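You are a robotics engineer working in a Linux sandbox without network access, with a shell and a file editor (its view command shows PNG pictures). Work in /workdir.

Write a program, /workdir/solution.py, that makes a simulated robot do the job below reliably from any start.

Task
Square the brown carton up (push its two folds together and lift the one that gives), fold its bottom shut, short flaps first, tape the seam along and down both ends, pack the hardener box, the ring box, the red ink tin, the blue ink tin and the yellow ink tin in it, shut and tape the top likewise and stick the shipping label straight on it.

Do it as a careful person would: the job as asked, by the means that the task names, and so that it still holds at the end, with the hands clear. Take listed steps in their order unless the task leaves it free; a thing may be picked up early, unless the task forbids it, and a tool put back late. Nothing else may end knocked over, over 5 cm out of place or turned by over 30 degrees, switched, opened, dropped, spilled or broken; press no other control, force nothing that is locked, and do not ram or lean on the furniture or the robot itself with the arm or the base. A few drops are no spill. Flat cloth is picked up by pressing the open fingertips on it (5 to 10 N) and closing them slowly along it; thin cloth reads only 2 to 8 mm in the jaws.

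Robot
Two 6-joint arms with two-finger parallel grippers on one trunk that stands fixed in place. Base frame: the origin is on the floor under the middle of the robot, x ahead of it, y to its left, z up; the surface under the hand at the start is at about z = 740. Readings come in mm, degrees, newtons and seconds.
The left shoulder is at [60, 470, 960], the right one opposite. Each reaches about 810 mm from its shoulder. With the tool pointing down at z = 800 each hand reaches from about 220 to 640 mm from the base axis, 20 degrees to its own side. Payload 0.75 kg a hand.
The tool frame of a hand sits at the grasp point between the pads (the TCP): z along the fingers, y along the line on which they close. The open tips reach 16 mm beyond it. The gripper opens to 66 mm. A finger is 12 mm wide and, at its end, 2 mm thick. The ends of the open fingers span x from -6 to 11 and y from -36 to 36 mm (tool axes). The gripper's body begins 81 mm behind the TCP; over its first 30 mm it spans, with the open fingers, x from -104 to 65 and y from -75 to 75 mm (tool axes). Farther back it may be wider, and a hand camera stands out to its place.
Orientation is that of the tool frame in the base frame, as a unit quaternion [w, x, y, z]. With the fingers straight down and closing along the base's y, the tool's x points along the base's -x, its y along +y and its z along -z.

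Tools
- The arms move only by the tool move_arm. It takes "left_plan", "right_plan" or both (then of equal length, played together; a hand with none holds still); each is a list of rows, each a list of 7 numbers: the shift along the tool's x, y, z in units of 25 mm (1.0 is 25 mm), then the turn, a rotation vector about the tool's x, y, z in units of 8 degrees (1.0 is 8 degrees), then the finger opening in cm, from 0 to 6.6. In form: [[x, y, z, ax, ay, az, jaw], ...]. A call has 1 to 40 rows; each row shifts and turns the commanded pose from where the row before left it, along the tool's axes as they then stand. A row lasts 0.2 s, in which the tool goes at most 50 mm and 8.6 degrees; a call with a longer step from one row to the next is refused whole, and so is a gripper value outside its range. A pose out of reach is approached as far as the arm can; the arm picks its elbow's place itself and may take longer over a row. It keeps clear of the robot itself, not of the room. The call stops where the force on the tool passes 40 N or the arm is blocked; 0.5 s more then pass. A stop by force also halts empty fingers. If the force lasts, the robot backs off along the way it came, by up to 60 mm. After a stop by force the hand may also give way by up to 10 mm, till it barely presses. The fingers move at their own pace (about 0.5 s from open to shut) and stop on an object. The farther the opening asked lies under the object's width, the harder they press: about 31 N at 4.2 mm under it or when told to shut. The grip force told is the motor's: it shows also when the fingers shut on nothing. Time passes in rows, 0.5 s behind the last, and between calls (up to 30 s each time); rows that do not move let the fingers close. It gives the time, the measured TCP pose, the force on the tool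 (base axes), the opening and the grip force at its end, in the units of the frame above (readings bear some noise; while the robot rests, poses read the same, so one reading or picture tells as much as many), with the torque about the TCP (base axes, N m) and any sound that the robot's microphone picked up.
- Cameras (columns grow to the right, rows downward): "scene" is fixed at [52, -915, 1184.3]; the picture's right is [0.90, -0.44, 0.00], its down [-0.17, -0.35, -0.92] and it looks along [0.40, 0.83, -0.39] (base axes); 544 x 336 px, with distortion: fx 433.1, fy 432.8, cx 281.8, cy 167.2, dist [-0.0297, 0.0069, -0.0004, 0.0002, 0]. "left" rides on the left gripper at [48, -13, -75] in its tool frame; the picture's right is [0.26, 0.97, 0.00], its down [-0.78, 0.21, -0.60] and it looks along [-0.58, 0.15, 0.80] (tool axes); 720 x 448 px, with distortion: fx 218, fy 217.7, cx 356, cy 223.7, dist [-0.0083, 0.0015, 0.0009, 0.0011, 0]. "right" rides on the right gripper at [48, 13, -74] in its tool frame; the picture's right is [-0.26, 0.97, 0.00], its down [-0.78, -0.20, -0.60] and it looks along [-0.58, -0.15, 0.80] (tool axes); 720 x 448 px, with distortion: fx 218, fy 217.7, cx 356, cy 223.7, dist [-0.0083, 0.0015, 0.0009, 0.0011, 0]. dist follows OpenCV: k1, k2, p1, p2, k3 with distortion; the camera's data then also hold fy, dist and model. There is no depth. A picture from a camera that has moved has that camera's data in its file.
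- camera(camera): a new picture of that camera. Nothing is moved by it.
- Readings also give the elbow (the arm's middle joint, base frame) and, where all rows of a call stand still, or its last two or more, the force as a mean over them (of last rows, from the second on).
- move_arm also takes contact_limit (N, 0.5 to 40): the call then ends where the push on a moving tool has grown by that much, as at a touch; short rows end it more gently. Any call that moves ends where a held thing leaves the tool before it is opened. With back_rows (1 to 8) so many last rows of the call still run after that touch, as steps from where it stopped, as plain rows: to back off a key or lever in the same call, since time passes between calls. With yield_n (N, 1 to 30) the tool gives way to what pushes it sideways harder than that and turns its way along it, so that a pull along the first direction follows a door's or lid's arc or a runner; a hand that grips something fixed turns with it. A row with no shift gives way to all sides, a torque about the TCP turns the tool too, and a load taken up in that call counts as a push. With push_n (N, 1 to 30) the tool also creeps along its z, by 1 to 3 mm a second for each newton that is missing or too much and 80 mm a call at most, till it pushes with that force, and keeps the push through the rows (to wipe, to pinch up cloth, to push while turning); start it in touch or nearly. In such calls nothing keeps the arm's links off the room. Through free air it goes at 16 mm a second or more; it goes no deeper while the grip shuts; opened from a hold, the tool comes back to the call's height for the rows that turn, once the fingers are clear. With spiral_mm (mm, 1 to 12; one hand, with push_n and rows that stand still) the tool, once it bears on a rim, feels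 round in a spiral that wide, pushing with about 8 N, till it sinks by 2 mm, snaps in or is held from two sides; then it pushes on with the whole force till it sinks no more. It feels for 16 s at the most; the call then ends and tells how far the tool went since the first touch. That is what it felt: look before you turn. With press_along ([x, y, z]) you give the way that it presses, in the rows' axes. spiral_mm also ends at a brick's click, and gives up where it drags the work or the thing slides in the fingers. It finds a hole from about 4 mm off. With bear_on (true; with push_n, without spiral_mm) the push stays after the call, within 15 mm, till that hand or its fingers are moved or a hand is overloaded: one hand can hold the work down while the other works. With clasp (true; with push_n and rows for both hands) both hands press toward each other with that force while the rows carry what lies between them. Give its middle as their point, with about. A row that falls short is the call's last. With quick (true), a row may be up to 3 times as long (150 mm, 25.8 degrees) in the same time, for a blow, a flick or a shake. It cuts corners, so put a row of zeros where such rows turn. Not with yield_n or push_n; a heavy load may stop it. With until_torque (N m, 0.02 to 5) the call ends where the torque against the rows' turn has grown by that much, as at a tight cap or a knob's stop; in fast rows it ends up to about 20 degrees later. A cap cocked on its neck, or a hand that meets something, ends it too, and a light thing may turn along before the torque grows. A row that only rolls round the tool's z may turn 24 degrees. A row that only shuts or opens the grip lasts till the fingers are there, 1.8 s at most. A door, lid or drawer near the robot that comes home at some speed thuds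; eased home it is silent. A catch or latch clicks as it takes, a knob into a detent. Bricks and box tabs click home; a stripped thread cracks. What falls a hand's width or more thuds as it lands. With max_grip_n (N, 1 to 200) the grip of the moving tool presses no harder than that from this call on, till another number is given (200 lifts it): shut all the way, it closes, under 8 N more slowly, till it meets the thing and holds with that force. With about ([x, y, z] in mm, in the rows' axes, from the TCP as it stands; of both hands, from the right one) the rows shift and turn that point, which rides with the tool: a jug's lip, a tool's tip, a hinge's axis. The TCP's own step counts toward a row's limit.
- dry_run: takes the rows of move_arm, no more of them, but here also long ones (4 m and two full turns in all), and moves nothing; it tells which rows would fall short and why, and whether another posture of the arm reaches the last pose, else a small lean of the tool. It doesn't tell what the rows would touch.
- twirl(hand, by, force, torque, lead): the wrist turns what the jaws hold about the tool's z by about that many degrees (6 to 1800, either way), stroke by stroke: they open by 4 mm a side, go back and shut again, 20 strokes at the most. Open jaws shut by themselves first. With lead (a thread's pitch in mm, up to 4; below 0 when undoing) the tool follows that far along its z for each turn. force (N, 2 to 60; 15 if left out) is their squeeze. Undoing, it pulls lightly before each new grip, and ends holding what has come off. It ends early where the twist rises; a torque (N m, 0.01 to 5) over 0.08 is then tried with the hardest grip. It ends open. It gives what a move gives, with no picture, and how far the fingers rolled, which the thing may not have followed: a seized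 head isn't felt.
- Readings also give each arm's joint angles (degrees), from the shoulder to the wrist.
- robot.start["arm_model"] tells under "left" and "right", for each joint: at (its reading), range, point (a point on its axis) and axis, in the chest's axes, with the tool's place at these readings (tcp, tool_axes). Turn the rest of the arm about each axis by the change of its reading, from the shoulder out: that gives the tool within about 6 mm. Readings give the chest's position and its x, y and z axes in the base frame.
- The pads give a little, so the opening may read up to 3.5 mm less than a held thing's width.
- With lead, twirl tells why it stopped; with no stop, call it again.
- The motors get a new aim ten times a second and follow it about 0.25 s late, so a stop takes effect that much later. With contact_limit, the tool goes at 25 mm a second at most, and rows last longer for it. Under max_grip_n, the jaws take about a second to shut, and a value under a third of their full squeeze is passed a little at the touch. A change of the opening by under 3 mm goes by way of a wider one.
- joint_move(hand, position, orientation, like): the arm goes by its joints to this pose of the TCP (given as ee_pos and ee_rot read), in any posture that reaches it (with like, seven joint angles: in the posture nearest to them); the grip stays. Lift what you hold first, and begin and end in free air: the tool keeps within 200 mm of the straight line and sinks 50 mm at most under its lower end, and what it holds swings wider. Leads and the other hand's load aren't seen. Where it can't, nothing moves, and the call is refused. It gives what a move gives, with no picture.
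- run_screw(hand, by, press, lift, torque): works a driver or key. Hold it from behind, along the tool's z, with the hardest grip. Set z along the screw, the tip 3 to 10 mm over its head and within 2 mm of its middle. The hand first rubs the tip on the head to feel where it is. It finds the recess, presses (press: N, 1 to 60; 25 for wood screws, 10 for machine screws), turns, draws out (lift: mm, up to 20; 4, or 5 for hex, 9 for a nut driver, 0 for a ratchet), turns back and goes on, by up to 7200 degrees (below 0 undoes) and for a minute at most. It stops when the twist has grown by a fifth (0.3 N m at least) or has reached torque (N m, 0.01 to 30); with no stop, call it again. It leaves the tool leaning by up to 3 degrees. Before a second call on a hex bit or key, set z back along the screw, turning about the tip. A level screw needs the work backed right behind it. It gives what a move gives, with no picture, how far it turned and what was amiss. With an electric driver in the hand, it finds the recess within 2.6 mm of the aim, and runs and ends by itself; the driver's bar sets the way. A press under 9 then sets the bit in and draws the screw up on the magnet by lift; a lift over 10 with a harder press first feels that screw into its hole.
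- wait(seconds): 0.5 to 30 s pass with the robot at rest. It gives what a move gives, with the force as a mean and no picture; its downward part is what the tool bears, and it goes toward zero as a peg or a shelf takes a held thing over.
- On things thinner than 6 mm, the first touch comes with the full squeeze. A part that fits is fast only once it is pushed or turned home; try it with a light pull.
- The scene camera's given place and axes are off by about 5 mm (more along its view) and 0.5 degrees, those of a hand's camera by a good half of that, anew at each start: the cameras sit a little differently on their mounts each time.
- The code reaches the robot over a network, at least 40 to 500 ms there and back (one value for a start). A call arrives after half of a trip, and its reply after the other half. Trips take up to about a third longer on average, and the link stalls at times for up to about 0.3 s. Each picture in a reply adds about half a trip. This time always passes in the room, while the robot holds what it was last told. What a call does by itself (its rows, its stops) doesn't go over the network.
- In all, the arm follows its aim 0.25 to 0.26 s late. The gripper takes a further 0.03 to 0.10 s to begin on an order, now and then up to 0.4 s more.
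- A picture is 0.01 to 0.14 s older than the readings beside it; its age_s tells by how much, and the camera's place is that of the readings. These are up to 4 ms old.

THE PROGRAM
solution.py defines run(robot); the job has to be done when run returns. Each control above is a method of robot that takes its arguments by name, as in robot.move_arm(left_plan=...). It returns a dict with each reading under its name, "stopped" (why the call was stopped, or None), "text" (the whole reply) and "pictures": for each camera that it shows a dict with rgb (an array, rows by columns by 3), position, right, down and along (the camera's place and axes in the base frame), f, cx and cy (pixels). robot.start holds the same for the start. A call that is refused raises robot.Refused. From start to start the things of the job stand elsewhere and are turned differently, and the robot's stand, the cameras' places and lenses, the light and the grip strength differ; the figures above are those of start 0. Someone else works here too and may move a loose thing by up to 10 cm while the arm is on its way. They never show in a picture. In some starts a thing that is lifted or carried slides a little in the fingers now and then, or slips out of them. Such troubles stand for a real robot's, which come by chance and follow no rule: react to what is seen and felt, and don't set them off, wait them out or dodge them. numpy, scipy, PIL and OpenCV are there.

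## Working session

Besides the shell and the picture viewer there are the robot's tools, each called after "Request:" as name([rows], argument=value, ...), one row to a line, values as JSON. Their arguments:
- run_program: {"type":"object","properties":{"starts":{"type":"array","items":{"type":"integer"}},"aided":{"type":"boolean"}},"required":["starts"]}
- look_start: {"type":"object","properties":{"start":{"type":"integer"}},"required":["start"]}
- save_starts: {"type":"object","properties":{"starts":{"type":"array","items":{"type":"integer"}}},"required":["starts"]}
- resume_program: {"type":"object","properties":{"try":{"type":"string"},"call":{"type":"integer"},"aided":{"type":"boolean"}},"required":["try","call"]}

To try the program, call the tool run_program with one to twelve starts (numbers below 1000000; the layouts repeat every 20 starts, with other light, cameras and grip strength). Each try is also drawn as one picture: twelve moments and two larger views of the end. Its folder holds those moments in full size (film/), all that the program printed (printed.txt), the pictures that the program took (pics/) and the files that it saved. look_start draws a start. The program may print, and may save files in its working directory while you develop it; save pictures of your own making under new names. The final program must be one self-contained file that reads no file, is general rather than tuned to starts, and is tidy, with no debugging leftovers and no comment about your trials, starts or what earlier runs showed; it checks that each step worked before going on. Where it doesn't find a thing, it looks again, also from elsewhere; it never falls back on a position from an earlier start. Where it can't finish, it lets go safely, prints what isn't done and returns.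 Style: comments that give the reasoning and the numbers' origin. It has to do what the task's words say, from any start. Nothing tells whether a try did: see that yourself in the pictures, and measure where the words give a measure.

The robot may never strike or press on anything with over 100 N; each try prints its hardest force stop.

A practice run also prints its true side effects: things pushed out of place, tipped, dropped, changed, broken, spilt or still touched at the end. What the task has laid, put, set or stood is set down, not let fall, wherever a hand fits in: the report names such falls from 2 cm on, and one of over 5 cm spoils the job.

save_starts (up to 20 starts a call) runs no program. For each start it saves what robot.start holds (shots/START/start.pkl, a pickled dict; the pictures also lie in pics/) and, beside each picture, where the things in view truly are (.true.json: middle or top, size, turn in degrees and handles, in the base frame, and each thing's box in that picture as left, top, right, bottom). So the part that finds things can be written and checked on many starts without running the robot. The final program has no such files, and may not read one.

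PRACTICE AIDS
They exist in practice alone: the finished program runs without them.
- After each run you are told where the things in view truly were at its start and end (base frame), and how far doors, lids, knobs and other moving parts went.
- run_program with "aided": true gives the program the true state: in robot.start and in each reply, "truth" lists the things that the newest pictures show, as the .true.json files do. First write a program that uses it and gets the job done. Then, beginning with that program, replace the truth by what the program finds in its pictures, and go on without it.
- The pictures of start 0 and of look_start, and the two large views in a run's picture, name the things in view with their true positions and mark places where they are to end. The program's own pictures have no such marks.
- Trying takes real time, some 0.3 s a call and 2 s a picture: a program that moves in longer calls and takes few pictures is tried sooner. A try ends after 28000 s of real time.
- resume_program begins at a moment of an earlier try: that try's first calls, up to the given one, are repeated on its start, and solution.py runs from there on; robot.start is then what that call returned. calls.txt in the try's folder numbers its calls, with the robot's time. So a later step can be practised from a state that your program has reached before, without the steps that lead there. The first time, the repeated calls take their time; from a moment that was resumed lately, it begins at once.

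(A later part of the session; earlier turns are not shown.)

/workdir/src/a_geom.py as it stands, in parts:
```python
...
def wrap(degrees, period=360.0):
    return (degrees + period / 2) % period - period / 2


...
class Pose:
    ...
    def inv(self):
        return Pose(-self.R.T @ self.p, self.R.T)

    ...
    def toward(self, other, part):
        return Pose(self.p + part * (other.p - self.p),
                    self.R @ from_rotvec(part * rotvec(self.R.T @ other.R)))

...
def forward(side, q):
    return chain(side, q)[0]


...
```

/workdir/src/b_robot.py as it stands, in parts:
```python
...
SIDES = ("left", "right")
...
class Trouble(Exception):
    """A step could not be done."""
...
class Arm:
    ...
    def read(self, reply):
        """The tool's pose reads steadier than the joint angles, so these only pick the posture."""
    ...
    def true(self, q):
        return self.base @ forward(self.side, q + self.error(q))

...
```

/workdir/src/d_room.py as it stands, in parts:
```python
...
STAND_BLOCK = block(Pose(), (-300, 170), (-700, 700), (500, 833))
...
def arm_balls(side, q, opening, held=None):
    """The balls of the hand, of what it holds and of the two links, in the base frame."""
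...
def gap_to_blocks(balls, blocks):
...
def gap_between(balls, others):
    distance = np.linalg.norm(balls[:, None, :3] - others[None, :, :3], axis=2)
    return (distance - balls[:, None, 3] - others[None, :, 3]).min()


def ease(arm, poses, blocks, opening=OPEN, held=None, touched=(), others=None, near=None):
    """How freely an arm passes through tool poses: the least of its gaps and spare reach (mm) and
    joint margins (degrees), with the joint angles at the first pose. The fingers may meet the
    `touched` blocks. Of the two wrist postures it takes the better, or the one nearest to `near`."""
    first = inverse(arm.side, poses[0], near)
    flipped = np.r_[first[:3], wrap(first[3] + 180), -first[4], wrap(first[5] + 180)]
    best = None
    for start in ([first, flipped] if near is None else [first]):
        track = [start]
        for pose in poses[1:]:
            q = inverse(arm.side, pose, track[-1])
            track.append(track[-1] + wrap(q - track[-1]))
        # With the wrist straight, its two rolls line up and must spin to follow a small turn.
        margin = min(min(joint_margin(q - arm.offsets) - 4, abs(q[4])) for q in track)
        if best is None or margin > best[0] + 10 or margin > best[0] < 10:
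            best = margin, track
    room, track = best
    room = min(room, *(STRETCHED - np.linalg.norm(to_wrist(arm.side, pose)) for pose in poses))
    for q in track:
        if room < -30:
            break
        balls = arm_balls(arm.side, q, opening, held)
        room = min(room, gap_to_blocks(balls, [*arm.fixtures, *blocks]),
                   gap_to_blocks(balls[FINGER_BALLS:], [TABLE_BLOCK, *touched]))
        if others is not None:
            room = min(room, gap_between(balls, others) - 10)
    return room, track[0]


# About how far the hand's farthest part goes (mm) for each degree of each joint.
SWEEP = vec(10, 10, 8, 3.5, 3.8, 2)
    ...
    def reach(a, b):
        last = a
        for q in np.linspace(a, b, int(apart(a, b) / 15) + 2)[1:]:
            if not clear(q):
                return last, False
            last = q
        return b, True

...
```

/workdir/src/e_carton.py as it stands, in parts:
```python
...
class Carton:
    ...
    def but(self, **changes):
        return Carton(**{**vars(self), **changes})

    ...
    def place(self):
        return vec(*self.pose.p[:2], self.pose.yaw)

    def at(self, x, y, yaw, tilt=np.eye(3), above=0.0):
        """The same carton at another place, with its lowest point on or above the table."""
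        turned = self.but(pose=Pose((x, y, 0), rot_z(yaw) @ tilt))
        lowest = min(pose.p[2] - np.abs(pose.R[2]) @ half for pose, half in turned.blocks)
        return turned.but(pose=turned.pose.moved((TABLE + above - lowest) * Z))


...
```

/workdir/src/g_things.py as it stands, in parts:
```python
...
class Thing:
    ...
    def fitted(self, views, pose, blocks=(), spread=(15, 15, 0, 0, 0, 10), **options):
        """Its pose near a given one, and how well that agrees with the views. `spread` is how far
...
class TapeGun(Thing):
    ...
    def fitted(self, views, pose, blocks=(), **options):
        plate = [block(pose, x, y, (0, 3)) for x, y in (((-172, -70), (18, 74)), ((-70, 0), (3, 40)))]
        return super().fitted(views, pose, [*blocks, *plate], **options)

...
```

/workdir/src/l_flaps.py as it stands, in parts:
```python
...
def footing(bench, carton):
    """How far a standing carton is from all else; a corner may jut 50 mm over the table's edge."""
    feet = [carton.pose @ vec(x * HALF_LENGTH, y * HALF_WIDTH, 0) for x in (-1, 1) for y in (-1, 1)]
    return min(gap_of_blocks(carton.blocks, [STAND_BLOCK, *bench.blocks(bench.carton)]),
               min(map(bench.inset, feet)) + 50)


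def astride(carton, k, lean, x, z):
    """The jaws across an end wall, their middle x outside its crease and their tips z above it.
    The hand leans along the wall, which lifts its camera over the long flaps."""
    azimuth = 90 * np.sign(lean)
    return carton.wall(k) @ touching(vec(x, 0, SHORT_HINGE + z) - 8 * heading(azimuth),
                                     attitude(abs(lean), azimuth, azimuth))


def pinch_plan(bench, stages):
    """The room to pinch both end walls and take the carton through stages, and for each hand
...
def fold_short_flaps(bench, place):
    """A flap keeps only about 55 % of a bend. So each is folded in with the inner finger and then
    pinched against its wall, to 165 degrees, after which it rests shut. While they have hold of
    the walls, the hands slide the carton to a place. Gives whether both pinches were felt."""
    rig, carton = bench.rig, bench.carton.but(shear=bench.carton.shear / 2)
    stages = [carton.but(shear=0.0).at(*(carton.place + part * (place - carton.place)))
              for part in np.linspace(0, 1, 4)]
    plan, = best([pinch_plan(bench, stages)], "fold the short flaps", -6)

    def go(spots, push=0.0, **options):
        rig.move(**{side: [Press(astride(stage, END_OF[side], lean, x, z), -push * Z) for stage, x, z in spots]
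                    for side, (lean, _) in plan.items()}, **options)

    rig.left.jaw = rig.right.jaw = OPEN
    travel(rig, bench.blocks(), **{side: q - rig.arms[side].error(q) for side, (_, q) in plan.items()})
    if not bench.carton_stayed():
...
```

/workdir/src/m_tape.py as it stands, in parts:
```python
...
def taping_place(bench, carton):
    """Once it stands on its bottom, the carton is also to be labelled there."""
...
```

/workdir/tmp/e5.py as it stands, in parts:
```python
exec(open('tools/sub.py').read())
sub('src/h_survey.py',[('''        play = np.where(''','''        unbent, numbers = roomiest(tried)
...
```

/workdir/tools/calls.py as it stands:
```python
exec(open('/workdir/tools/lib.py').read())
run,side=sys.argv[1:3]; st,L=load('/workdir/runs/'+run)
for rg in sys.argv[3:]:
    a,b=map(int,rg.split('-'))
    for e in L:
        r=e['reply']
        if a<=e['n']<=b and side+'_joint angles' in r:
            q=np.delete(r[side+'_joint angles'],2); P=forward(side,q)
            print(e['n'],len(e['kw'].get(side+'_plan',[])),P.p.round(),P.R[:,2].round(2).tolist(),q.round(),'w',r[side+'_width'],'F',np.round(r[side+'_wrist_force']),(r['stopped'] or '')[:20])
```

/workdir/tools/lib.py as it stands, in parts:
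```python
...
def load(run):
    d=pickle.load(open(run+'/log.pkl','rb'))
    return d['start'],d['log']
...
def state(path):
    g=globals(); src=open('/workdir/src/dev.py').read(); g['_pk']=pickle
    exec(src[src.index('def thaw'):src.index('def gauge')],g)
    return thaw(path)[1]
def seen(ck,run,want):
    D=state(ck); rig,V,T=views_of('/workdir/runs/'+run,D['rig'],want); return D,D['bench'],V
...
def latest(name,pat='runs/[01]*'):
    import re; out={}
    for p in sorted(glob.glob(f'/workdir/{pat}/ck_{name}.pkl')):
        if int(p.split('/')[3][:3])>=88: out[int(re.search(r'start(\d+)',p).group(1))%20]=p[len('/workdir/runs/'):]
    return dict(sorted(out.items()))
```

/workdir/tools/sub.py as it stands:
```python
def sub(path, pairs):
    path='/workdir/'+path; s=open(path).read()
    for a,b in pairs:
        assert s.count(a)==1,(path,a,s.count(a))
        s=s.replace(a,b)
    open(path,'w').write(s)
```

View /workdir/runs/100_start113/film.png

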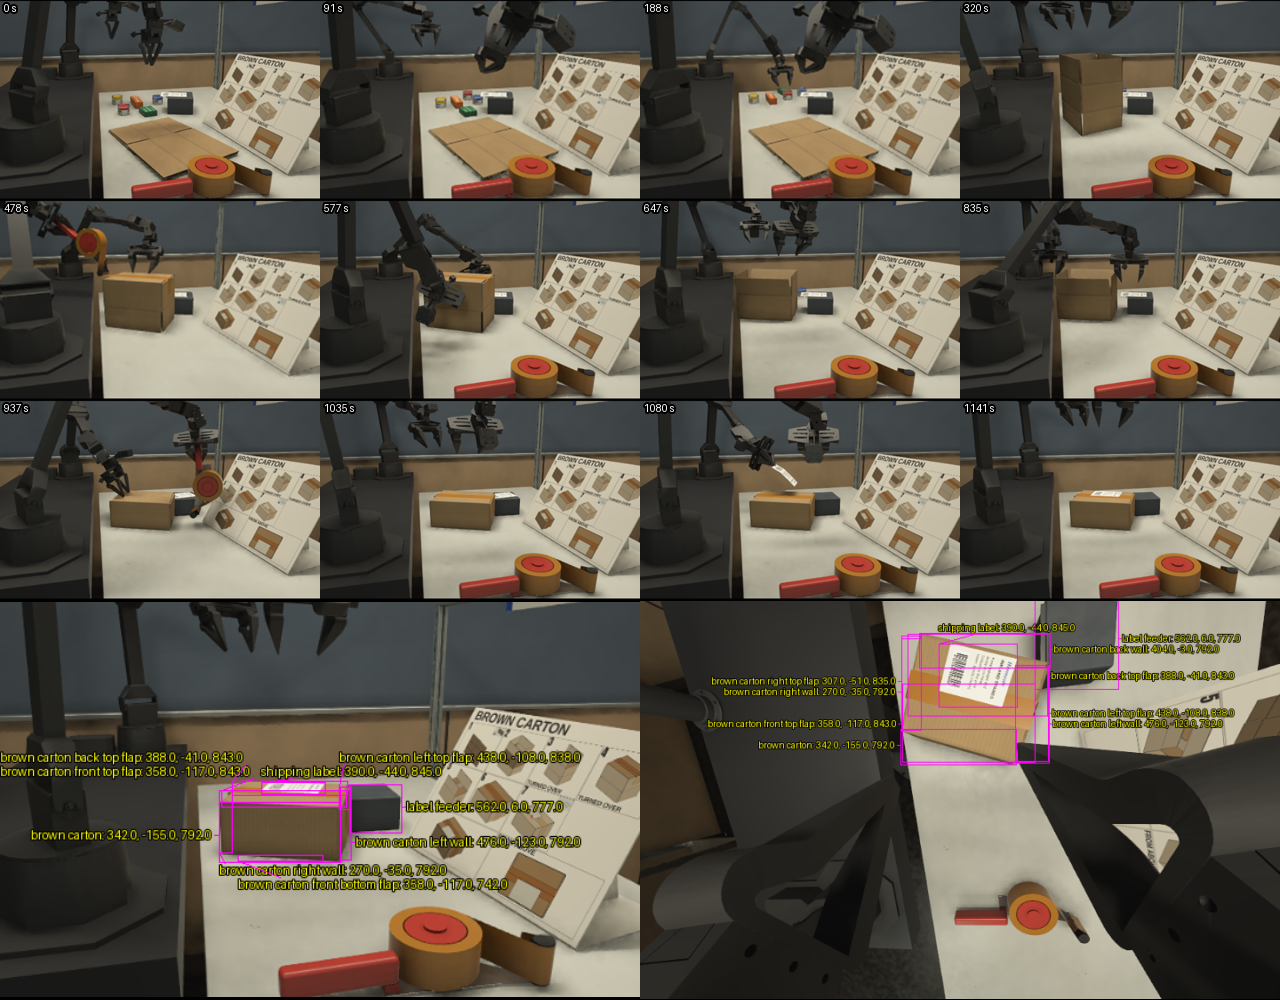

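```bash
cd /workdir && cat > tmp/q5.py <<'E'
exec(open('tools/lib.py').read())
run=sys.argv[1]
D,b,V=seen(run+'/ck_survey.pkl',run,None)
f=b.feeder; p0=f.pose
groups=[]
for v in V:
    if groups and v.n-groups[-1][-1].n==1: groups[-1].append(v)
    else: groups.append([v])
for g in groups:
    if len(g)==3:
        pose,a=f.fitted(g,p0,[])
        print(g[-1].n,'%.2f'%a,(pose.p-p0.p)[:2].round(),round(wrap(pose.yaw-p0.yaw)),end=' | ')
print()
E
python3 tmp/q5.py 100_start113; python3 tmp/q5.py 100_start107;  awk -F'[][ ]' '$2>=266 && $2<=306' runs/100_start130/dev.txt | cut -c1-220; python3 tools/calls.py 100_start130 left 267-290 | cut -c1-200
```

```text
25 0.74 [-0.  2.] 0 | 130 0.00 [0. 0.] 0 | 139 0.52 [ 2. -2.] 2 | 160 0.52 [ 3. -1.] 0 | 170 0.15 [ 6. -2.] 0 | 185 0.33 [1. 0.] 0 | 189 0.43 [ 5. -0.] -2 | 203 0.58 [ 3. -1.] 0 | 209 0.35 [ 4. -1.] 0 | 236 0.37 [2. 0.] 0 | 254 0.51 [1. 2.] -1 | 263 0.33 [-0.  3.] -1 | 273 0.21 [6. 0.] 0 | 284 0.22 [ 1. -1.] -1 | 310 0.48 [ 2. -0.] 0 | 323 0.45 [2. 2.] -1 | 338 0.47 [1. 0.] 0 | 345 0.26 [ 0. -0.] 0 | 362 0.51 [3. 0.] 0 | 378 0.60 [ 1. -3.] 2 | 402 0.62 [ 0. -2.] 0 | 425 0.63 [ 2. -2.] 0 | 448 0.47 [ 1. -1.] 0 | 471 0.52 [ 1. -1.] 1 | 486 0.59 [0. 4.] 0 | 501 0.14 [ 7. -6.] -1 | 507 0.15 [ -8. -18.] 14 | 529 0.09 [ 8. -3.] 1 | 549 0.25 [ 14. -17.] 10 | 560 0.17 [ 11. -13.] 4 | 570 0.08 [-4.  4.] 4 | 583 0.11 [ 6. -9.] -4 | 609 0.11 [  6. -10.] 1 | 619 0.42 [ 29. -24.] 18 | 624 0.39 [ 19. -21.] 8 | 638 0.14 [  9. -12.] 6 | 668 0.12 [ 9. -4.] 0 | 
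25 0.68 [-1.  1.] 0 | 119 1.00 [0. 0.] -2 | 128 0.63 [-3.  1.] 0 | 147 0.60 [ 2. -0.] 0 | 157 0.21 [ 1. -0.] 0 | 172 0.56 [ 2. -1.] 0 | 176 0.40 [ 1. -0.] 0 | 190 0.59 [ 2. -1.] 0 | 196 0.25 [ 1. -1.] 0 | 218 0.53 [ 1. -1.] 0 | 237 0.49 [-1.  2.] -1 | 246 0.37 [-1.  2.] -1 | 256 0.18 [1. 2.] 0 | 268 0.20 [-2.  1.] -1 | 294 0.48 [ 2. -1.] 0 | 307 0.48 [ 1. -1.] 0 | 316 0.58 [ 2. -1.] 0 | 326 0.56 [-3.  1.] 0 | 342 0.50 [ 2. -0.] 0 | 349 0.37 [-3. -0.] -1 | 367 0.65 [-0.  0.] 0 | 383 0.43 [ 2. -1.] -1 | 407 0.61 [1. 0.] 0 | 430 0.61 [ 1. -0.] 0 | 454 0.61 [-2.  0.] -1 | 477 0.57 [-1. -1.] -1 | 492 0.59 [-1.  1.] 0 | 506 0.56 [ 5. -8.] 5 | 512 0.65 [ 2. -9.] 6 | 530 0.56 [ 6. -9.] 5 | 548 0.49 [ 2. -6.] 6 | 559 0.43 [ 3. -6.] 5 | 569 0.14 [ 2. -8.] 0 | 582 0.40 [ 5. -6.] 4 | 608 0.58 [ 6. -8.] 5 | 618 0.61 [-2. -6.] 5 | 632 0.23 [ 6. -9.] 5 | 661 0.21 [ 7. -8.] 6 | 
[266 484s]  . tape right 0.82 [54. 56. 55. 49. 51. 52. 48. 51. 50. 46.]
[266 484s] CHECKPOINT taped wall=545
[266 484s]  . tape the carton 15.78 [ 370. -105.  -28.]
[266 484s]  . turn the carton upright 2.48
[271 518s] right hand out of reach, approached as far as the arm can: row 13 (row 13: the arm would meet the robot's body; short by 16.0 mm and 3.0 degrees)
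[271 518s] TROUBLE line  done turn_upright turn_over travel follow <run_path>.Trouble: an arm was stopped on its way (out of reach)
[274 521s] right hand out of reach, approached as far as the arm can: row 1 (row 1: the arm would meet the robot's body; short by 6.0 mm and 1.0 degrees)
[274 521s]  . tape the carton 15.78 [ 370. -105.  -28.]
[274 521s]  . turn the carton upright 2.48
[276 541s] right hand out of reach, approached as far as the arm can: row 1 (row 1: the arm would meet the robot's body; short by 6.0 mm and 1.0 degrees)
[277 542s] right hand out of reach, approached as far as the arm can: row 2 (row 2: the arm would meet the robot's body; short by 9.0 mm and 1.0 degrees)
[277 542s] TROUBLE line  done turn_upright turn_over travel follow <run_path>.Trouble: an arm was stopped on its way (out of reach)
[279 544s] right hand out of reach, approached as far as the arm can: row 1 (row 1: the arm would meet the robot's body; short by 5.0 mm and 1.0 degrees)
[280 546s]  . tape the carton 15.78 [ 370. -105.  -28.]
[280 546s]  . turn the carton upright 2.48
[283 569s] right hand out of reach, approached as far as the arm can: row 2 (row 2: the arm would meet the robot's body; short by 14.0 mm and 0.0 degrees)
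[283 569s] TROUBLE line  done turn_upright turn_over travel follow <run_path>.Trouble: an arm was stopped on its way (out of reach)
[286 572s]  . tape the carton 15.78 [ 370. -105.  -28.]
[286 572s]  . turn the carton upright 2.48
[292 597s]  . carton still 0.58 [ 0.3  1.8 -0.2]
[296 603s] clasp: L err[ 1.4  1.9 -0.9] F[ 3. 11.  1.] w0 R err[1.1 0.5 0.6] F[ -6. -10.   2.] w66
[298 615s] over: L err[-1.8  0.5 -0.9] F[5. 7. 2.] w0 R err[ 2.8 -1.7  0.8] F[-0. -5. -5.] w66
[299 618s]  . place [320. -40. -30.]
[299 618s]  . look 19.00 [ 60. -22. 127.   3.  36.  -5.]
[299 618s]  . look 19.02 [ 16.  -2. 107.  42.  74. -94.]
[306 633s]  . carton 0.83 [322. -42. -31.   1.   2.  -3.   0.   0.]
[306 633s] seen: L err[-1.5  3.   0.5] F[ 2. -3.  1.] w66 R err[-4.5  4.9  0.2] F[-1. -1. -3.] w66
[306 633s] CHECKPOINT upright wall=811
[306 633s]  . bend the long flaps 14.65
267 1 [156.  23. 973.] [0.15, -0.33, -0.93] [80.  8. 99. -7. 52. 52.] w 0.0 F [-1.  3. -0.] 
268 0 [156.  23. 973.] [0.15, -0.33, -0.93] [80.  8. 99. -7. 52. 52.] w 0.0 F [0. 3. 1.] 
269 11 [419.  11. 998.] [0.56, -0.65, -0.52] [ 53.  16.  99. -29.   7.  91.] w 0.0 F [-3.  5.  0.] 
270 0 [453.  21. 997.] [0.58, -0.68, -0.44] [ 48.  19.  99. -30.  -2.  95.] w 0.0 F [-1. -2.  1.] 
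271 13 [411.  21. 867.] [-0.0, -0.97, -0.26] [ 36.  41.  99. -71. -56. 155.] w 0.0 F [-4.  2.  2.] 
272 1 [412.  20. 865.] [-0.01, -0.97, -0.26] [ 36.  42.  98. -72. -56. 156.] w 20.0 F [-4.  2.  2.] 
273 4 [412.  34. 895.] [-0.01, -0.96, -0.26] [ 34.  36. 101. -75. -56. 160.] w 20.0 F [ 4. -4. -3.] 
274 0 [412.  34. 895.] [-0.01, -0.96, -0.26] [ 34.  36. 101. -75. -56. 160.] w 20.0 F [ 4. -2. -4.] 
275 1 [411.  35. 900.] [-0.01, -0.97, -0.26] [ 34.  36. 101. -75. -56. 160.] w 0.0 F [ 4. -4. -3.] 
276 0 [411.  35. 900.] [-0.01, -0.97, -0.26] [ 34.  36. 101. -75. -56. 160.] w 0.0 F [ 4. -3. -3.] 
277 2 [415.  23. 885.] [-0.0, -0.97, -0.24] [ 36.  39.  99. -72. -56. 156.] w 0.0 F [-3.  3.  2.] 
278 1 [417.  21. 884.] [0.0, -0.97, -0.24] [ 36.  40.  98. -72. -56. 156.] w 20.0 F [-3.  2.  2.] 
279 0 [417.  21. 884.] [0.0, -0.97, -0.24] [ 36.  40.  98. -72. -56. 156.] w 20.0 F [-2.  3.  2.] 
280 0 [417.  21. 884.] [0.0, -0.97, -0.24] [ 36.  40.  98. -72. -56. 156.] w 20.0 F [-3.  3.  2.] 
281 1 [417.  18. 885.] [-0.0, -0.97, -0.23] [ 36.  40.  98. -71. -56. 155.] w 0.0 F [-3.  4.  2.] 
282 0 [417.  17. 885.] [-0.0, -0.97, -0.23] [ 36.  40.  98. -71. -57. 155.] w 0.0 F [-4.  3.  2.] 
283 2 [413.  19. 876.] [-0.01, -0.97, -0.24] [ 36.  41.  98. -72. -57. 155.] w 0.0 F [ 1. -0.  2.] 
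284 1 [411.  20. 871.] [-0.01, -0.97, -0.24] [ 36.  41.  98. -72. -57. 155.] w 20.0 F [ 1. -0.  2.] 
285 4 [409.  30. 900.] [-0.02, -0.97, -0.25] [ 35.  36. 101. -75. -57. 159.] w 20.0 F [ 4. -3. -3.] 
286 0 [408.  30. 901.] [-0.02, -0.97, -0.25] [ 35.  36. 101. -75. -57. 159.] w 20.0 F [ 4. -4. -3.] 
287 1 [409.  32. 903.] [-0.02, -0.97, -0.25] [ 35.  35. 101. -75. -57. 159.] w 0.0 F [-0.  0. -1.] 
288 0 [409.  32. 903.] [-0.02, -0.97, -0.25] [ 35.  35. 101. -75. -57. 159.] w 0.0 F [-0. -0. -2.] 
289 2 [409.  22. 869.] [-0.01, -0.97, -0.26] [ 36.  40.  99. -72. -56. 156.] w 0.0 F [-4.  2.  2.] 
```

```bash
cd /workdir && grep -h -m1 "\. label feeder" runs/{08[89],09[078],100}_*/dev.txt -H | awk -F'[][]' '{split($4,a," "); if (a[1]^2+a[2]^2>30) print}' | cut -c1-120; grep -c "meet the robot" runs/{08[2-9],09*,100}_*/dev.txt | grep -v ":0"; cat > tmp/q6.py <<'E'
exec(open('tools/lib.py').read())
import re
for run in sys.argv[1:]:
    st,L=load('runs/'+run); A={s:forward(s,np.delete(st[s+'_joint angles'],2)) for s in SIDES}; k=0
    for e in L:
        if e['call']!='move_arm': continue
        t=e['reply']['text']
        for m in re.finditer(r"(left|right) hand out of reach[^\n]*meet the robot[^\n)]*",t):
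            s=m.group(1); q=np.delete(e['reply'][s+'_joint angles'],2); B=arm_balls(s,q,e['reply'][s+'_width'])
            o='left' if s=='right' else 'right'; Bo=arm_balls(o,np.delete(e['reply'][o+'_joint angles'],2),e['reply'][o+'_width'])
            g=np.array([gap_to_blocks(B[i:i+1],[STAND_BLOCK]) for i in range(len(B))]); i=g.argmin(); P=forward(s,q)
            k+=1
            if k<4: print(run,e['n'],s,q.round(),P.p.round(),'stand gap %.0f ball %d'%(g[i],i),(P.inv()@B[i,:3]).round(),B[i].round(),'other %.0f'%gap_between(B,Bo),m.group(0)[-36:])
E
python3 tmp/q6.py $(grep -l "meet the robot" runs/{08[2-9],09*,100}_*/dev.txt | cut -d/ -f2); sed -n 110,200p src/d_room.py; grep -n "fixtures" src/*.py
```

```text
runs/100_start107/dev.txt:[618 1209s]  . label feeder 0.65 [-2.5 -6.4  0. ]
runs/100_start113/dev.txt:[619 1048s]  . label feeder 0.45 [ 29.3 -23.5   0. ]
runs/088_start50/dev.txt:1
runs/089_start73/dev.txt:2
runs/097_start82/dev.txt:1
runs/098_start90/dev.txt:8
runs/100_start115/dev.txt:1
runs/100_start116/dev.txt:1
runs/100_start117/dev.txt:1
runs/100_start130/dev.txt:6
088_start50 306 right [  48.   25.  149.  153.   51. -159.] [ 252. -155.  799.] stand gap 9 ball 19 [ 13.  47. -52.] [ 193. -181.  829.   14.] other 211 ody; short by 3.0 mm and 0.0 degrees
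089_start73 321 right [-34.   7. 154. 115.  16.  38.] [ 322. -587.  796.] stand gap -2 ball 39 [ -99.   11. -111.] [ 180. -588.  842.   16.] other 477 ody; short by 8.0 mm and 2.0 degrees
089_start73 612 right [-34.   8. 153. 116.  17.  37.] [ 327. -584.  794.] stand gap -4 ball 41 [-104.   11. -119.] [ 177. -587.  843.   16.] other 478 ody; short by 7.0 mm and 2.0 degrees
097_start82 462 left [ 70.  30.  96.   8.  40. -37.] [209.  -2. 819.] stand gap 14 ball 12 [-10. -19. -28.] [189.  -0. 847.  10.] other 71 ody; short by 4.0 mm and 0.0 degrees
098_start90 216 left [ 69.  21. 139.  25. -36. -30.] [261.  94. 825.] stand gap 4 ball 29 [  7. -65. -86.] [160. 124. 851.  14.] other 269 ody; short by 9.0 mm and 4.0 degrees
098_start90 217 left [ 69.  21. 139.  25. -36. -30.] [262.  95. 825.] stand gap 4 ball 29 [  7. -65. -86.] [161. 124. 851.  14.] other 268 ody; short by 6.0 mm and 1.0 degrees
098_start90 220 left [ 69.  21. 139.  25. -36. -30.] [259.  95. 823.] stand gap 3 ball 29 [  7. -65. -86.] [159. 125. 850.  14.] other 284 ody; short by 5.0 mm and 1.0 degrees
100_start115 98 left [ 76.  49.  76. -41.  44.  88.] [290. -56. 767.] stand gap 18 ball 49 [ 52. -13. -82.] [202. -44. 809.  14.] other 197 ody; short by 6.0 mm and 1.0 degrees
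100_start116 300 right [  48.   25.  148.  150.   52. -156.] [ 250. -142.  806.] stand gap 8 ball 19 [ 13.  47. -52.] [ 192. -171.  836.   14.] other 181 ody; short by 4.0 mm and 0.0 degrees
100_start117 120 left [ 73.  46.  84. -43.  24.  63.] [287. -73. 767.] stand gap 17 ball 29 [  7. -65. -86.] [201. -80. 832.  14.] other 187 ody; short by 6.0 mm and 1.0 degrees
100_start130 271 right [ 26.  15. 153. 128.  66.  45.] [ 284. -198.  886.] stand gap 1 ball 40 [-104.  -11. -119.] [ 183. -312.  844.   16.] other 221 dy; short by 16.0 mm and 3.0 degrees
100_start130 274 right [ 26.  15. 154. 128.  66.  45.] [ 283. -198.  885.] stand gap -0 ball 40 [-104.  -11. -119.] [ 182. -312.  844.   16.] other 236 ody; short by 6.0 mm and 1.0 degrees
100_start130 276 right [ 27.  15. 154. 128.  66.  45.] [ 281. -197.  885.] stand gap -1 ball 40 [-104.  -11. -119.] [ 181. -312.  843.   16.] other 237 ody; short by 6.0 mm and 1.0 degrees
    """Joint angles (one row for each arm) to pass on the way from start to end so that gap(q)
    stays over `wanted`; near the two ends it may be as small as it is there. Two trees of free
    moves grow till they meet, and the way through them is then pulled tight, joint by joint."""
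    ends = [(q, gap(q) - 2) for q in (start, end)]
    if gap(end) < 0:
        raise Trouble("an arm has no room where it should go")

    def apart(a, b):
        return np.linalg.norm((a - b) * SWEEP, axis=-1).max(-1)

    def clear(q):
        return gap(q) >= min(wanted, *(there + 0.1 * apart(q, at) for at, there in ends))

    def reach(a, b):
        last = a
        for q in np.linspace(a, b, int(apart(a, b) / 15) + 2)[1:]:
            if not clear(q):
                return last, False
            last = q
        return b, True

    def tightened(way):
        for part, k, joint in product((0.5, 1, 0.5, 0.3), range(1, len(way) - 1), np.ndindex(start.shape)):
            before, trial, after = way[k - 1], way[k].copy(), way[k + 1]
            slack = (before + after - 2 * trial)[joint] / 2
            trial[joint] += part * slack
            if abs(part * slack) > 3 and clear(trial) and reach(trial, before)[1] and reach(trial, after)[1]:
                way[k] = trial
        return way

    if reach(start, end)[1]:
        return [end]
    chance = np.random.default_rng(0)
    trees = [[start]], [[end]]
    for k in range(1500):
        spread = min(10 + k / 3, 90)
        aim = chance.uniform(in_range(np.minimum(start, end) - spread), in_range(np.maximum(start, end) + spread))
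        for tree in (trees[k % 2], trees[1 - k % 2]):
            branch = tree[np.argmin(apart(np.array([branch[-1] for branch in tree]), aim))]
            aim, met = reach(branch[-1], aim)
            tree.append(branch + [aim])
        if met:
            rest, way = trees[0][-1][1:] + trees[1][-1][-2::-1], [start]
            while rest:
                skip = next((i for i in range(len(rest) - 1, 0, -1) if reach(way[-1], rest[i])[1]), 0)
                way.append(rest[skip])
                rest = rest[skip + 1:]
            return tightened(way)[1:]
    raise Trouble("an arm finds no free way")


def balls_of(arm, q=None):
    q = arm.q if q is None else q
    return arm_balls(arm.side, q + arm.offsets, max(arm.jaw, arm.width), arm.held)


def travel(rig, blocks, **ends):
    """Take one or both arms through free air to poses or to joint angles."""
    arms = [rig.arms[side] for side in ends]
    end = np.array([arm.joints_for(e) if isinstance(e, Pose) else e for arm, e in zip(arms, ends.values())])
    resting = [balls_of(arm) for arm in rig.arms.values() if arm not in arms]
    blocks = [TABLE_BLOCK, *rig.left.fixtures, *blocks]

    def gap(joints):
        moving = [balls_of(arm, q) for arm, q in zip(arms, joints)]
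        return min(gap_to_blocks(np.vstack(moving), blocks), gap_between(*moving, *resting) - 10)

    def follow(way):
        pace = dict(step=22, turn=4.5) if any(arm.load for arm in arms) else {}
        stopped = rig.move(**pace, **{side: [joints[k] for joints in way] for k, side in enumerate(ends)})
        if stopped:
            raise Trouble(f"an arm was stopped on its way ({stopped})")

    now, way = np.array([arm.goal_q for arm in arms]), []
    for then in route(now, end, gap):
        # Rows cannot take a wrist through straight, so that bit is gone by the joints.
        bend = then[:, 4] - now[:, 4] + 1e-9
        straight, done = -now[:, 4] / bend, np.zeros((len(arms), 1))
        for k in np.argsort(straight):
            if 0 < straight[k] < 1:
                done = np.maximum(done, straight[k] - 7 / abs(bend[k]))
                follow([*way, now + done * (then - now)])
                done[k], way = min(straight[k] + 7 / abs(bend[k]), 1), []
                rig.by_joints(arms[k], (now + done * (then - now))[k])
        now, way = then, [*way, then]
    follow(way)


def attitude(lean, azimuth, spin):
    """The tool pointing down, its x turned to the heading `spin`, then leaned so that its body
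    goes toward the heading `azimuth`."""
src/b_robot.py:62:        self.fixtures = ROBOT_BLOCKS        # what it must always keep clear of
src/d_room.py:94:        room = min(room, gap_to_blocks(balls, [*arm.fixtures, *blocks]),
src/d_room.py:171:    blocks = [TABLE_BLOCK, *rig.left.fixtures, *blocks]
src/h_survey.py:134:        rig.left.fixtures = [*ROBOT_BLOCKS, block(self.table, (-900, 900), (WALL, WALL + 200), (0, 900))]
```

```bash
cd /workdir && sed -n 40,235p src/b_robot.py
```

```text
        torques[:last + 1] += about[:last + 1]
    return torques


def camera_pose(picture):
    return Pose(picture["position"], axes(picture["along"], picture["right"]))


class Arm:
    """One arm. `pose` and `goal` are where the tool truly is and is meant to be; `aim` is the
    pose that the robot has been commanded, which leads the goal by the friction and by `bias`."""

    def __init__(self, side, reply):
        self.side = side
        self.offsets = np.zeros(6)          # true joint angle minus reading
        self.sag = np.zeros(6)              # the same, per N m of the arm's weight
        self.base = Pose()                  # how the whole arm is off its given place
        self.bias = np.zeros(6)
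        self.lead = np.zeros(6)
        self.touch_point = TIP * Z          # where the tool touches the work (tool frame)
        self.load, self.load_point = 0.0, np.zeros(3)
        self.held = None                    # balls round what the hand holds (tool frame)
        self.fixtures = ROBOT_BLOCKS        # what it must always keep clear of
        self.jaw = OPEN
        self.read(reply)
        self.restart()
        self.eye = self.aim.inv() @ camera_pose(reply["pictures"][side])

    def read(self, reply):
        """The tool's pose reads steadier than the joint angles, so these only pick the posture."""
        s = self.side
        tool = Pose(reply[s + "_ee_pos"], Rotation.from_quat(np.roll(reply[s + "_ee_rot"], -1)).as_matrix())
        angles = np.delete(np.array(reply[s + "_joint angles"], float), 2)
        off = forward(s, angles)
        twist = np.r_[np.degrees(tool.p - off.p) / 1000, rotvec(tool.R @ off.R.T)]
        self.q = angles + np.linalg.pinv(jacobian(s, angles), 0.01) @ twist
        self.force = np.array(reply.get(s + "_mean force", reply[s + "_wrist_force"]), float)
        self.width = reply[s + "_width"]

    def restart(self):
        """After a stop the robot takes the measured pose as its command."""
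        self.goal_q = self.q.copy()
        self.push = np.zeros(3)
        self.aim = forward(self.side, self.q)

    def error(self, q):
        return self.offsets + self.sag * gravity_torques(self.side, q)

    def true(self, q):
        return self.base @ forward(self.side, q + self.error(q))

    @property
    def pose(self):
        return self.true(self.q)

    @property
    def goal(self):
        return self.true(self.goal_q)

    def joints_for(self, pose, near=None):
        """A pose that lies up to 10 mm out of reach is taken as nearly as can be."""
        pose = self.base.inv() @ pose
        out = to_wrist(self.side, pose)
        q = inverse(self.side, pose.moved(-np.clip(np.linalg.norm(out) + 2 - STRETCHED, 0, 12) * unit(out)), near)
        return q - self.error(q)

    def give(self, q, force, at):
        """How far the joints give when the tool's point `at` pushes with a force."""
        lever = forward(self.side, q).R @ at / 1000
        return COMPLIANCE * (jacobian(self.side, q).T @ np.r_[force, np.cross(lever, force)])

    def shortfall(self):
        """What the touch point lacks of its goal (mm), and the push that would make up for it."""
        lack = self.goal @ self.touch_point - self.pose @ self.touch_point
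        here = forward(self.side, self.q) @ self.touch_point
        yields = np.column_stack([forward(self.side, self.q + self.give(self.q, force, self.touch_point))
                                  @ self.touch_point - here for force in (X, Y, Z)])
        # The added 1 mm/N keeps the push small along a stretched arm, which hardly yields.
        return lack, np.linalg.solve(yields + np.eye(3), lack)

    def row_to(self, q, push):
        """The row that takes the command on to joint angles q, pushing with a force."""
        self.lead = np.clip(self.lead + 4 * (q - self.goal_q), -FRICTION, FRICTION)
        self.goal_q, self.push = q, push
        ahead = (self.lead + DROOP + self.bias + self.give(q, push, self.touch_point)
                 + self.give(q, self.load * Z, self.load_point))
        step = self.aim.inv() @ forward(self.side, q + ahead)
        step = Pose().toward(step, 1 / max(1, np.linalg.norm(step.p) / 49, np.linalg.norm(rotvec(step.R)) / 8.5))
        self.aim = self.aim @ step
        return [*map(float, step.p / 25), *map(float, rotvec(step.R) / 8), self.jaw / 10]


class Press(Pose):
    """A goal at which the tool also pushes with a force (N, base axes)."""

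    def __init__(self, pose, force):
        super().__init__(pose.p, pose.R)
        self.force = np.array(force, float)


class Swing:
    """A goal that is reached by turning the joints evenly, not along a straight line."""

    def __init__(self, pose, near=None):
        self.pose, self.near = pose, near


class Rig:
    def __init__(self, robot):
        self.robot = robot
        self.arms = {side: Arm(side, robot.start) for side in SIDES}
        self.left, self.right = self.arms["left"], self.arms["right"]
        self.mounts = {camera: Pose() for camera in (*SIDES, "scene")}      # true pose in the told one
        self.white = {camera: np.full(3, 200.0) for camera in self.mounts}  # the table's colour
        self.heard = ""

    def leg(self, arm, q, goal, count):
        """Joint angles of `count` rows from q to a goal."""
        parts = np.arange(1, count + 1) / count
        if isinstance(goal, Swing):
            goal = arm.joints_for(goal.pose, goal.near)
        if not isinstance(goal, Pose):
            return [q + part * (goal - q) for part in parts]
        start, track = arm.true(q), []
        for part in parts:
            q = q + wrap(arm.joints_for(start.toward(goal, part), q) - q)
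            # A joint that would go a little past its range waits at its end.
            within = np.clip(q, JOINT_MIN + 2, JOINT_MAX - 2)
            track.append(within if np.abs(within - q).max() < 15 else q)
        return track

    def move(self, left=None, right=None, step=36.0, turn=6.5, **options):
        """Take one or both hands through their goals together, by at most `step` mm and `turn`
        degrees a row (the rest up to the robot's 50 mm and 8.6 degrees is for the friction lead).
        Gives the reason if the robot stopped on the way."""
        ways = {self.arms[s]: w if isinstance(w, list) else [w]
                for s, w in zip(SIDES, (left, right)) if w is not None}
        tracks = {arm: [(arm.goal_q, arm.push)] for arm in ways}
        for k in range(max(map(len, ways.values()))):
            goals = {arm: way[min(k, len(way) - 1)] for arm, way in ways.items()}
            pushes = {arm: getattr(goal, "force", np.zeros(3)) for arm, goal in goals.items()}
            count = int(1 + max(np.linalg.norm(pushes[arm] - tracks[arm][-1][1]) for arm in ways) // 5)
            while True:
                legs = {arm: self.leg(arm, tracks[arm][-1][0], goals[arm], count) for arm in ways}
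                excess = 0.0
                for arm, leg in legs.items():
                    poses = [forward(arm.side, q) for q in [tracks[arm][-1][0]] + leg]
                    for a, b in zip(poses, poses[1:]):
                        excess = max(excess, np.linalg.norm(b.p - a.p) / step,
                                     np.linalg.norm(rotvec(a.R.T @ b.R)) / turn)
                if excess <= 1.02:
                    break
                count = max(count + 1, int(count * excess))
            for arm, leg in legs.items():
                tracks[arm] += zip(leg, np.linspace(tracks[arm][-1][1], pushes[arm], count + 1)[1:])
        for arm, track in tracks.items():
            worst = min((q for q, _ in track[1:]), key=joint_margin)
            if joint_margin(worst) < 0.5:
                raise Trouble(f"the {arm.side} arm does not reach that far")
        first = 1
        while first < len(track):
            stopped = self.send({arm: track[first:first + 40] for arm, track in tracks.items()}, options)
            if not stopped:
                first += 40
            elif "left the tool" in stopped and all(arm.held is None for arm in tracks):
                # The robot also stops when a flap gives way between the jaws.
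                first += int(re.search(r"row (\d+)", stopped)[1])
            else:
                return stopped
        return None

    def work(self, limit=8.0, within=5.0, step=10.0, **ways):
        """Like move, against work that resists: the arms yield by up to 7 mm a newton, so after
        each goal they push harder, by `limit` N at most, toward what they lack of it."""
        extra = {side: np.zeros(3) for side in ways}
        for goals in zip(*ways.values()):
            for _ in range(3):
                self.move(step=step, **{side: Press(goal, getattr(goal, "force", 0) + extra[side])
                                        for side, goal in zip(ways, goals)})
                worst = 0.0
                for side in ways:
                    lack, push = self.arms[side].shortfall()
                    worst = max(worst, np.linalg.norm(lack))
                    extra[side] += 0.9 * push
                    extra[side] /= max(1, np.linalg.norm(extra[side]) / limit)
                note("work", (worst, *extra.values()))
                if worst < within:
                    break
        return worst

    def send(self, tracks, options):
        before = {arm: (arm.aim, arm.goal_q, arm.push) for arm in tracks}
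        plans = {arm.side + "_plan": [arm.row_to(*row) for row in track] for arm, track in tracks.items()}
        try:
            reply = self.robot.move_arm(**plans, **options)
        except self.robot.Refused as refusal:
```

```bash
cd /workdir && sed -n 235,281p src/b_robot.py; sed -n 60,90p src/n_pack.py;  python3 tools/calls.py 100_start130 right 269-298 | cut -c1-200 | tail -n 16
```

```text
        except self.robot.Refused as refusal:
            for arm in tracks:
                arm.aim, arm.goal_q, arm.push = before[arm]
            raise Trouble(f"a move was refused ({refusal})")
        for arm in self.arms.values():
            arm.read(reply)
        self.heard += str(reply.get("heard", ""))
        stopped = reply["stopped"] or ("out of reach" if "out of reach" in reply["text"] else None)
        if stopped:
            for arm in self.arms.values():
                arm.restart()
        return stopped

    def by_joints(self, arm, q):
        aim = forward(arm.side, q)
        try:
            arm.read(self.robot.joint_move(hand=arm.side, position=aim.p.tolist(), like=np.insert(q, 2, 0).tolist(),
                                           orientation=np.roll(Rotation.from_matrix(aim.R).as_quat(), 1).tolist()))
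        except self.robot.Refused as refusal:
            raise Trouble(f"a move was refused ({refusal})")
        arm.aim, arm.goal_q = aim, q

    def stay(self, arm, rows=1, **options):
        return self.send({arm: [(arm.goal_q, arm.push)] * rows}, options)

    def settle(self, *arms, within=2.0, tries=2):
        """In free air: make up for what the joints still lack of their goal."""
        for _ in range(tries):
            off = [arm for arm in arms if np.linalg.norm(arm.pose.p - arm.goal.p) > within
                   or np.abs(arm.q - arm.goal_q).max() > 0.4 * within]
            if not off:
                return
            tracks = {}
            for arm in off:
                lack = arm.goal_q - arm.q
                arm.bias += 0.6 * np.clip(lack, -4, 4)
                tracks[arm] = [(arm.q + lack / 2, arm.push), (arm.goal_q, arm.push)]
                arm.goal_q = arm.q
            self.send(tracks, {})

    def grip(self, arm, opening, **options):
        arm.jaw = opening
        self.stay(arm, **options)
        return arm.width

    def look(self, camera):
        return View(self, camera, self.robot.camera(camera=camera)["pictures"][camera])
            if gap_to_blocks(balls, rim) > -5:
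                room, q = ease(arm, way, blocks, opening)
                # A finger may graze a neighbour, which gives way.
                room = min(room, 14, gap_to_blocks(balls, contents) + 8)
                options.append((room - np.abs(q - arm.q).max() / 200, grasp, pose, q))
    return options


def unpacked(bench):
    return [(item, slot) for item, slot in zip(bench.items, SLOTS) if item not in bench.packed]


def packing_room(bench, carton):
    return min(roomiest(ways_in(bench, carton, item, slot))[0] for item, slot in unpacked(bench))


def packing_places(bench):
    """Places where the left hand can pack the carton, each after its room."""
    carton, options, places = bench.carton.but(upper=np.zeros(4)), [], []
    next_place = taping_place(bench, carton)
    for place in product(range(300, 425, 20), range(-70, 40, 15), (-10, -20, -30)):
        flared = carton.but(upper=(0, 0, FLARE, FLARE)).at(*place)
        # Farther than 565 mm from its shoulder, the hand cannot lean as it must.
        too_far = max(np.linalg.norm(place[:2] - SHOULDER["left"][:2]) - 565, 0)
        room = min(footing(bench, flared) - 5, pinch_plan(bench, [flared, carton.at(*next_place)])[0], 10 - too_far / 4)
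        options.append((room - np.linalg.norm(place - vec(340, -10, -20)) / 40, place))
    for room, place in sorted(options, reverse=True)[:6]:
        upright = carton.at(*place)
        places.append((min(room, long_flap_plan(bench, upright, FLARE)[0],
                           packing_room(bench, upright.but(upper=(0, 0, -25, -25)))), place))
    return places
280 4 [ 282. -206.  903.] [0.26, 0.91, -0.31] [ 26.   7. 155. 125.  61.  47.] w 65.8 F [ 2.  2. -3.] 
281 0 [ 281. -207.  903.] [0.26, 0.91, -0.31] [ 25.   7. 155. 125.  60.  47.] w 65.8 F [ 0.  1. -2.] 
282 1 [ 281. -207.  903.] [0.26, 0.91, -0.31] [ 25.   7. 155. 125.  60.  47.] w 65.8 F [ 0.  1. -3.] 
283 2 [ 282. -199.  879.] [0.26, 0.91, -0.32] [ 28.  14. 154. 130.  63.  42.] w 65.8 F [-2. -2.  3.] 
284 0 [ 282. -199.  880.] [0.26, 0.91, -0.32] [ 28.  14. 154. 130.  64.  42.] w 65.8 F [-1. -1.  2.] 
285 0 [ 282. -199.  880.] [0.26, 0.91, -0.32] [ 28.  14. 154. 130.  64.  42.] w 65.8 F [-2. -1.  4.] 
286 1 [ 285. -196.  880.] [0.26, 0.92, -0.31] [ 28.  15. 153. 129.  64.  42.] w 65.8 F [-2. -1.  2.] 
287 0 [ 287. -195.  880.] [0.26, 0.92, -0.31] [ 28.  15. 153. 129.  64.  42.] w 65.8 F [-1. -0.  1.] 
288 1 [ 287. -195.  881.] [0.26, 0.92, -0.31] [ 28.  15. 153. 129.  64.  42.] w 65.8 F [-0.  0.  1.] 
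289 2 [ 291. -192.  872.] [0.26, 0.92, -0.3] [ 28.  18. 152. 131.  65.  40.] w 65.8 F [2. 0. 1.] 
293 2 [ 294. -181.  874.] [0.26, 0.92, -0.3] [ 30.  18. 150. 132.  64.  41.] w 65.8 F [-2. -2.  2.] 
294 2 [ 291. -183.  871.] [0.26, 0.91, -0.31] [ 30.  18. 151. 133.  64.  40.] w 65.8 F [ 2. -1. -1.] 
295 2 [ 290. -183.  871.] [0.26, 0.91, -0.31] [ 30.  18. 151. 133.  64.  40.] w 65.8 F [ 3.  1. -3.] 
296 5 [ 296. -173.  871.] [0.27, 0.91, -0.31] [ 32.  18. 149. 135.  63.  41.] w 65.8 F [ -6. -10.   2.] 
297 40 [ 272. -137.  868.] [0.11, 0.98, -0.16] [  36.   28.  144.  131.   75. -104.] w 66.0 F [-5. -8. -5.] 
298 11 [ 265. -126.  821.] [0.14, 0.86, -0.49] [  44.   24.  143.  138.   50. -135.] w 66.0 F [-0. -5. -5.] 
```

```bash
cd /workdir && cat > tmp/e6.py <<'E'
exec(open('tools/sub.py').read())
sub('src/l_flaps.py',[('''def astride(carton''','''def sliding(bench, carton, place):
    """The standing carton at stages of its way to a place, on which it keeps 15 mm from all else."""
    first, *between, last = np.linspace(carton.place, place, 7)
    return [carton.at(*first),
            *(max((carton.at(*(there + aside * X)) for aside in (0, -8, 8, -16, 16, -24, -32)),
                  key=lambda stage: min(footing(bench, stage), 15)) for there in between),
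            carton.at(*last)]


def astride(carton'''),('''    stages = [carton.but(shear=0.0).at(*(carton.place + part * (place - carton.place)))
              for part in np.linspace(0, 1, 4)]
''','''    stages = sliding(bench, carton.but(shear=0.0), place)
''')])
sub('src/d_room.py',[('''        if others is not None:
            room = min(room, gap_between(balls, others) - 10)
''','''        if others is not None:
            room = min(room, gap_between(balls, others) - 10)
        # The robot holds the arm off its stand by its own readings, so that is better avoided too.
        if gap_to_blocks(balls, [STAND_BLOCK]) < 40:
            room = min(room, max(gap_to_blocks(arm_balls(arm.side, q - arm.offsets, opening), [STAND_BLOCK]), -1))
'''),('''        if stopped:
            raise Trouble(f"an arm was stopped on its way ({stopped})")
''','''        short = max(np.linalg.norm(arm.pose.p - arm.true(q).p) for arm, q in zip(arms, way[-1]))
        if stopped and (stopped != "out of reach" or short > 20):
            raise Trouble(f"an arm was stopped on its way ({stopped})")
''')])
E
python3 tmp/e6.py; cat > tmp/q7.py <<'E'
exec(open('tools/lib.py').read())
def fine(stages):
    return [a.but(pose=a.pose.toward(b.pose,t)) for a,b in zip(stages,stages[1:]) for t in (0,1/3,2/3)]+[stages[-1]]
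for L,p in list(latest(sys.argv[1]).items()):
    b=state(p)['bench']; c=b.carton.but(shear=0.0); place=taping_place(b,c)
    old=[c.at(*t) for t in np.linspace(c.place,place,7)]; new=sliding(b,c,place)
    print(L,c.place.round(),place,'old %.0f new %.0f ends %.0f %.0f'%(min(footing(b,s) for s in fine(old)),min(footing(b,s) for s in fine(new)),footing(b,new[0]),footing(b,new[-1])),'pinch %.0f -> %.0f'%(pinch_plan(b,old)[0],pinch_plan(b,new)[0]),[round(n.pose.p[0]-o.pose.p[0]) for n,o in zip(new,old)][1:-1])
E
(python3 tmp/q7.py packed > tmp/a.txt &  python3 tmp/q7.py stood > tmp/b.txt; wait); cat tmp/a.txt; grep -v "0, 0, 0, 0, 0" tmp/b.txt; awk '{print $NF}' /dev/null
```

```text
0 [342.   4.  -9.] [ 370. -105.  -28.] old 7 new 15 ends 19 33 pinch 15 -> 15 [0, 0, -8, -8, 0]
1 [357.   3. -20.] [370. -90. -28.] old 18 new 18 ends 18 27 pinch 18 -> 18 [0, 0, 0, 0, 0]
2 [323. -16. -19.] [370. -90. -28.] old 19 new 19 ends 19 62 pinch 14 -> 14 [0, 0, 0, 0, 0]
3 [364.  -4. -19.] [370. -90. -28.] old 27 new 27 ends 27 28 pinch 18 -> 18 [0, 0, 0, 0, 0]
4 [322. -15. -19.] [370. -90. -28.] old 18 new 18 ends 18 62 pinch 15 -> 15 [0, 0, 0, 0, 0]
5 [339.   1. -11.] [370. -90. -28.] old 13 new 13 ends 13 32 pinch 17 -> 17 [0, 0, 0, 0, 0]
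6 [338.   3.  -9.] [ 370. -105.  -28.] old 19 new 19 ends 29 62 pinch 15 -> 15 [0, 0, 0, 0, 0]
7 [330.  29. -20.] [370. -90. -28.] old -13 new 2 ends 10 20 pinch -1 -> -1 [-16, -24, -32, -32, -32]
8 [358.   5. -20.] [370. -90. -28.] old 22 new 22 ends 22 30 pinch 18 -> 18 [0, 0, 0, 0, 0]
9 [342.   6. -10.] [355. -75. -34.] old 43 new 43 ends 46 45 pinch 15 -> 15 [0, 0, 0, 0, 0]
10 [324. -43. -32.] [ 370. -105.  -28.] old 14 new 14 ends 14 42 pinch 16 -> 16 [0, 0, 0, 0, 0]
11 [361.   6. -31.] [370. -90. -28.] old 20 new 20 ends 20 30 pinch 19 -> 19 [0, 0, 0, 0, 0]
12 [402.  17. -19.] [400. -60. -22.] old 14 new 14 ends 18 14 pinch 6 -> 6 [0, 0, 0, 0, 8]
13 [320.  31. -21.] [370. -90. -28.] old -12 new 1 ends 15 27 pinch 14 -> 11 [-8, -24, -24, -32, -8]
14 [363.  -3. -17.] [370. -90. -28.] old 23 new 23 ends 24 24 pinch 18 -> 18 [0, 0, 0, 0, 0]
15 [320. -22. -21.] [370. -90. -28.] old 8 new 13 ends 14 49 pinch 16 -> 16 [-8, 0, 0, 0, 0]
16 [320. -42. -30.] [ 370. -105.  -28.] old 11 new 11 ends 11 40 pinch 17 -> 17 [0, 0, 0, 0, 0]
17 [343.  16.  -8.] [370. -90. -28.] old 4 new 12 ends 20 32 pinch 11 -> 11 [0, -8, -8, 0, 0]
18 [320. -24. -11.] [370. -90. -28.] old 19 new 19 ends 19 62 pinch 7 -> 7 [0, 0, 0, 0, 0]
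19 [322.   3. -11.] [370. -90. -28.] old 16 new 16 ends 24 62 pinch 12 -> 12 [0, 0, 0, 0, 0]
12 [376. -51. -72.] [400. -90. -28.] old 2 new 11 ends 12 11 pinch 19 -> 18 [16, 16, 16, 16, 16]
```

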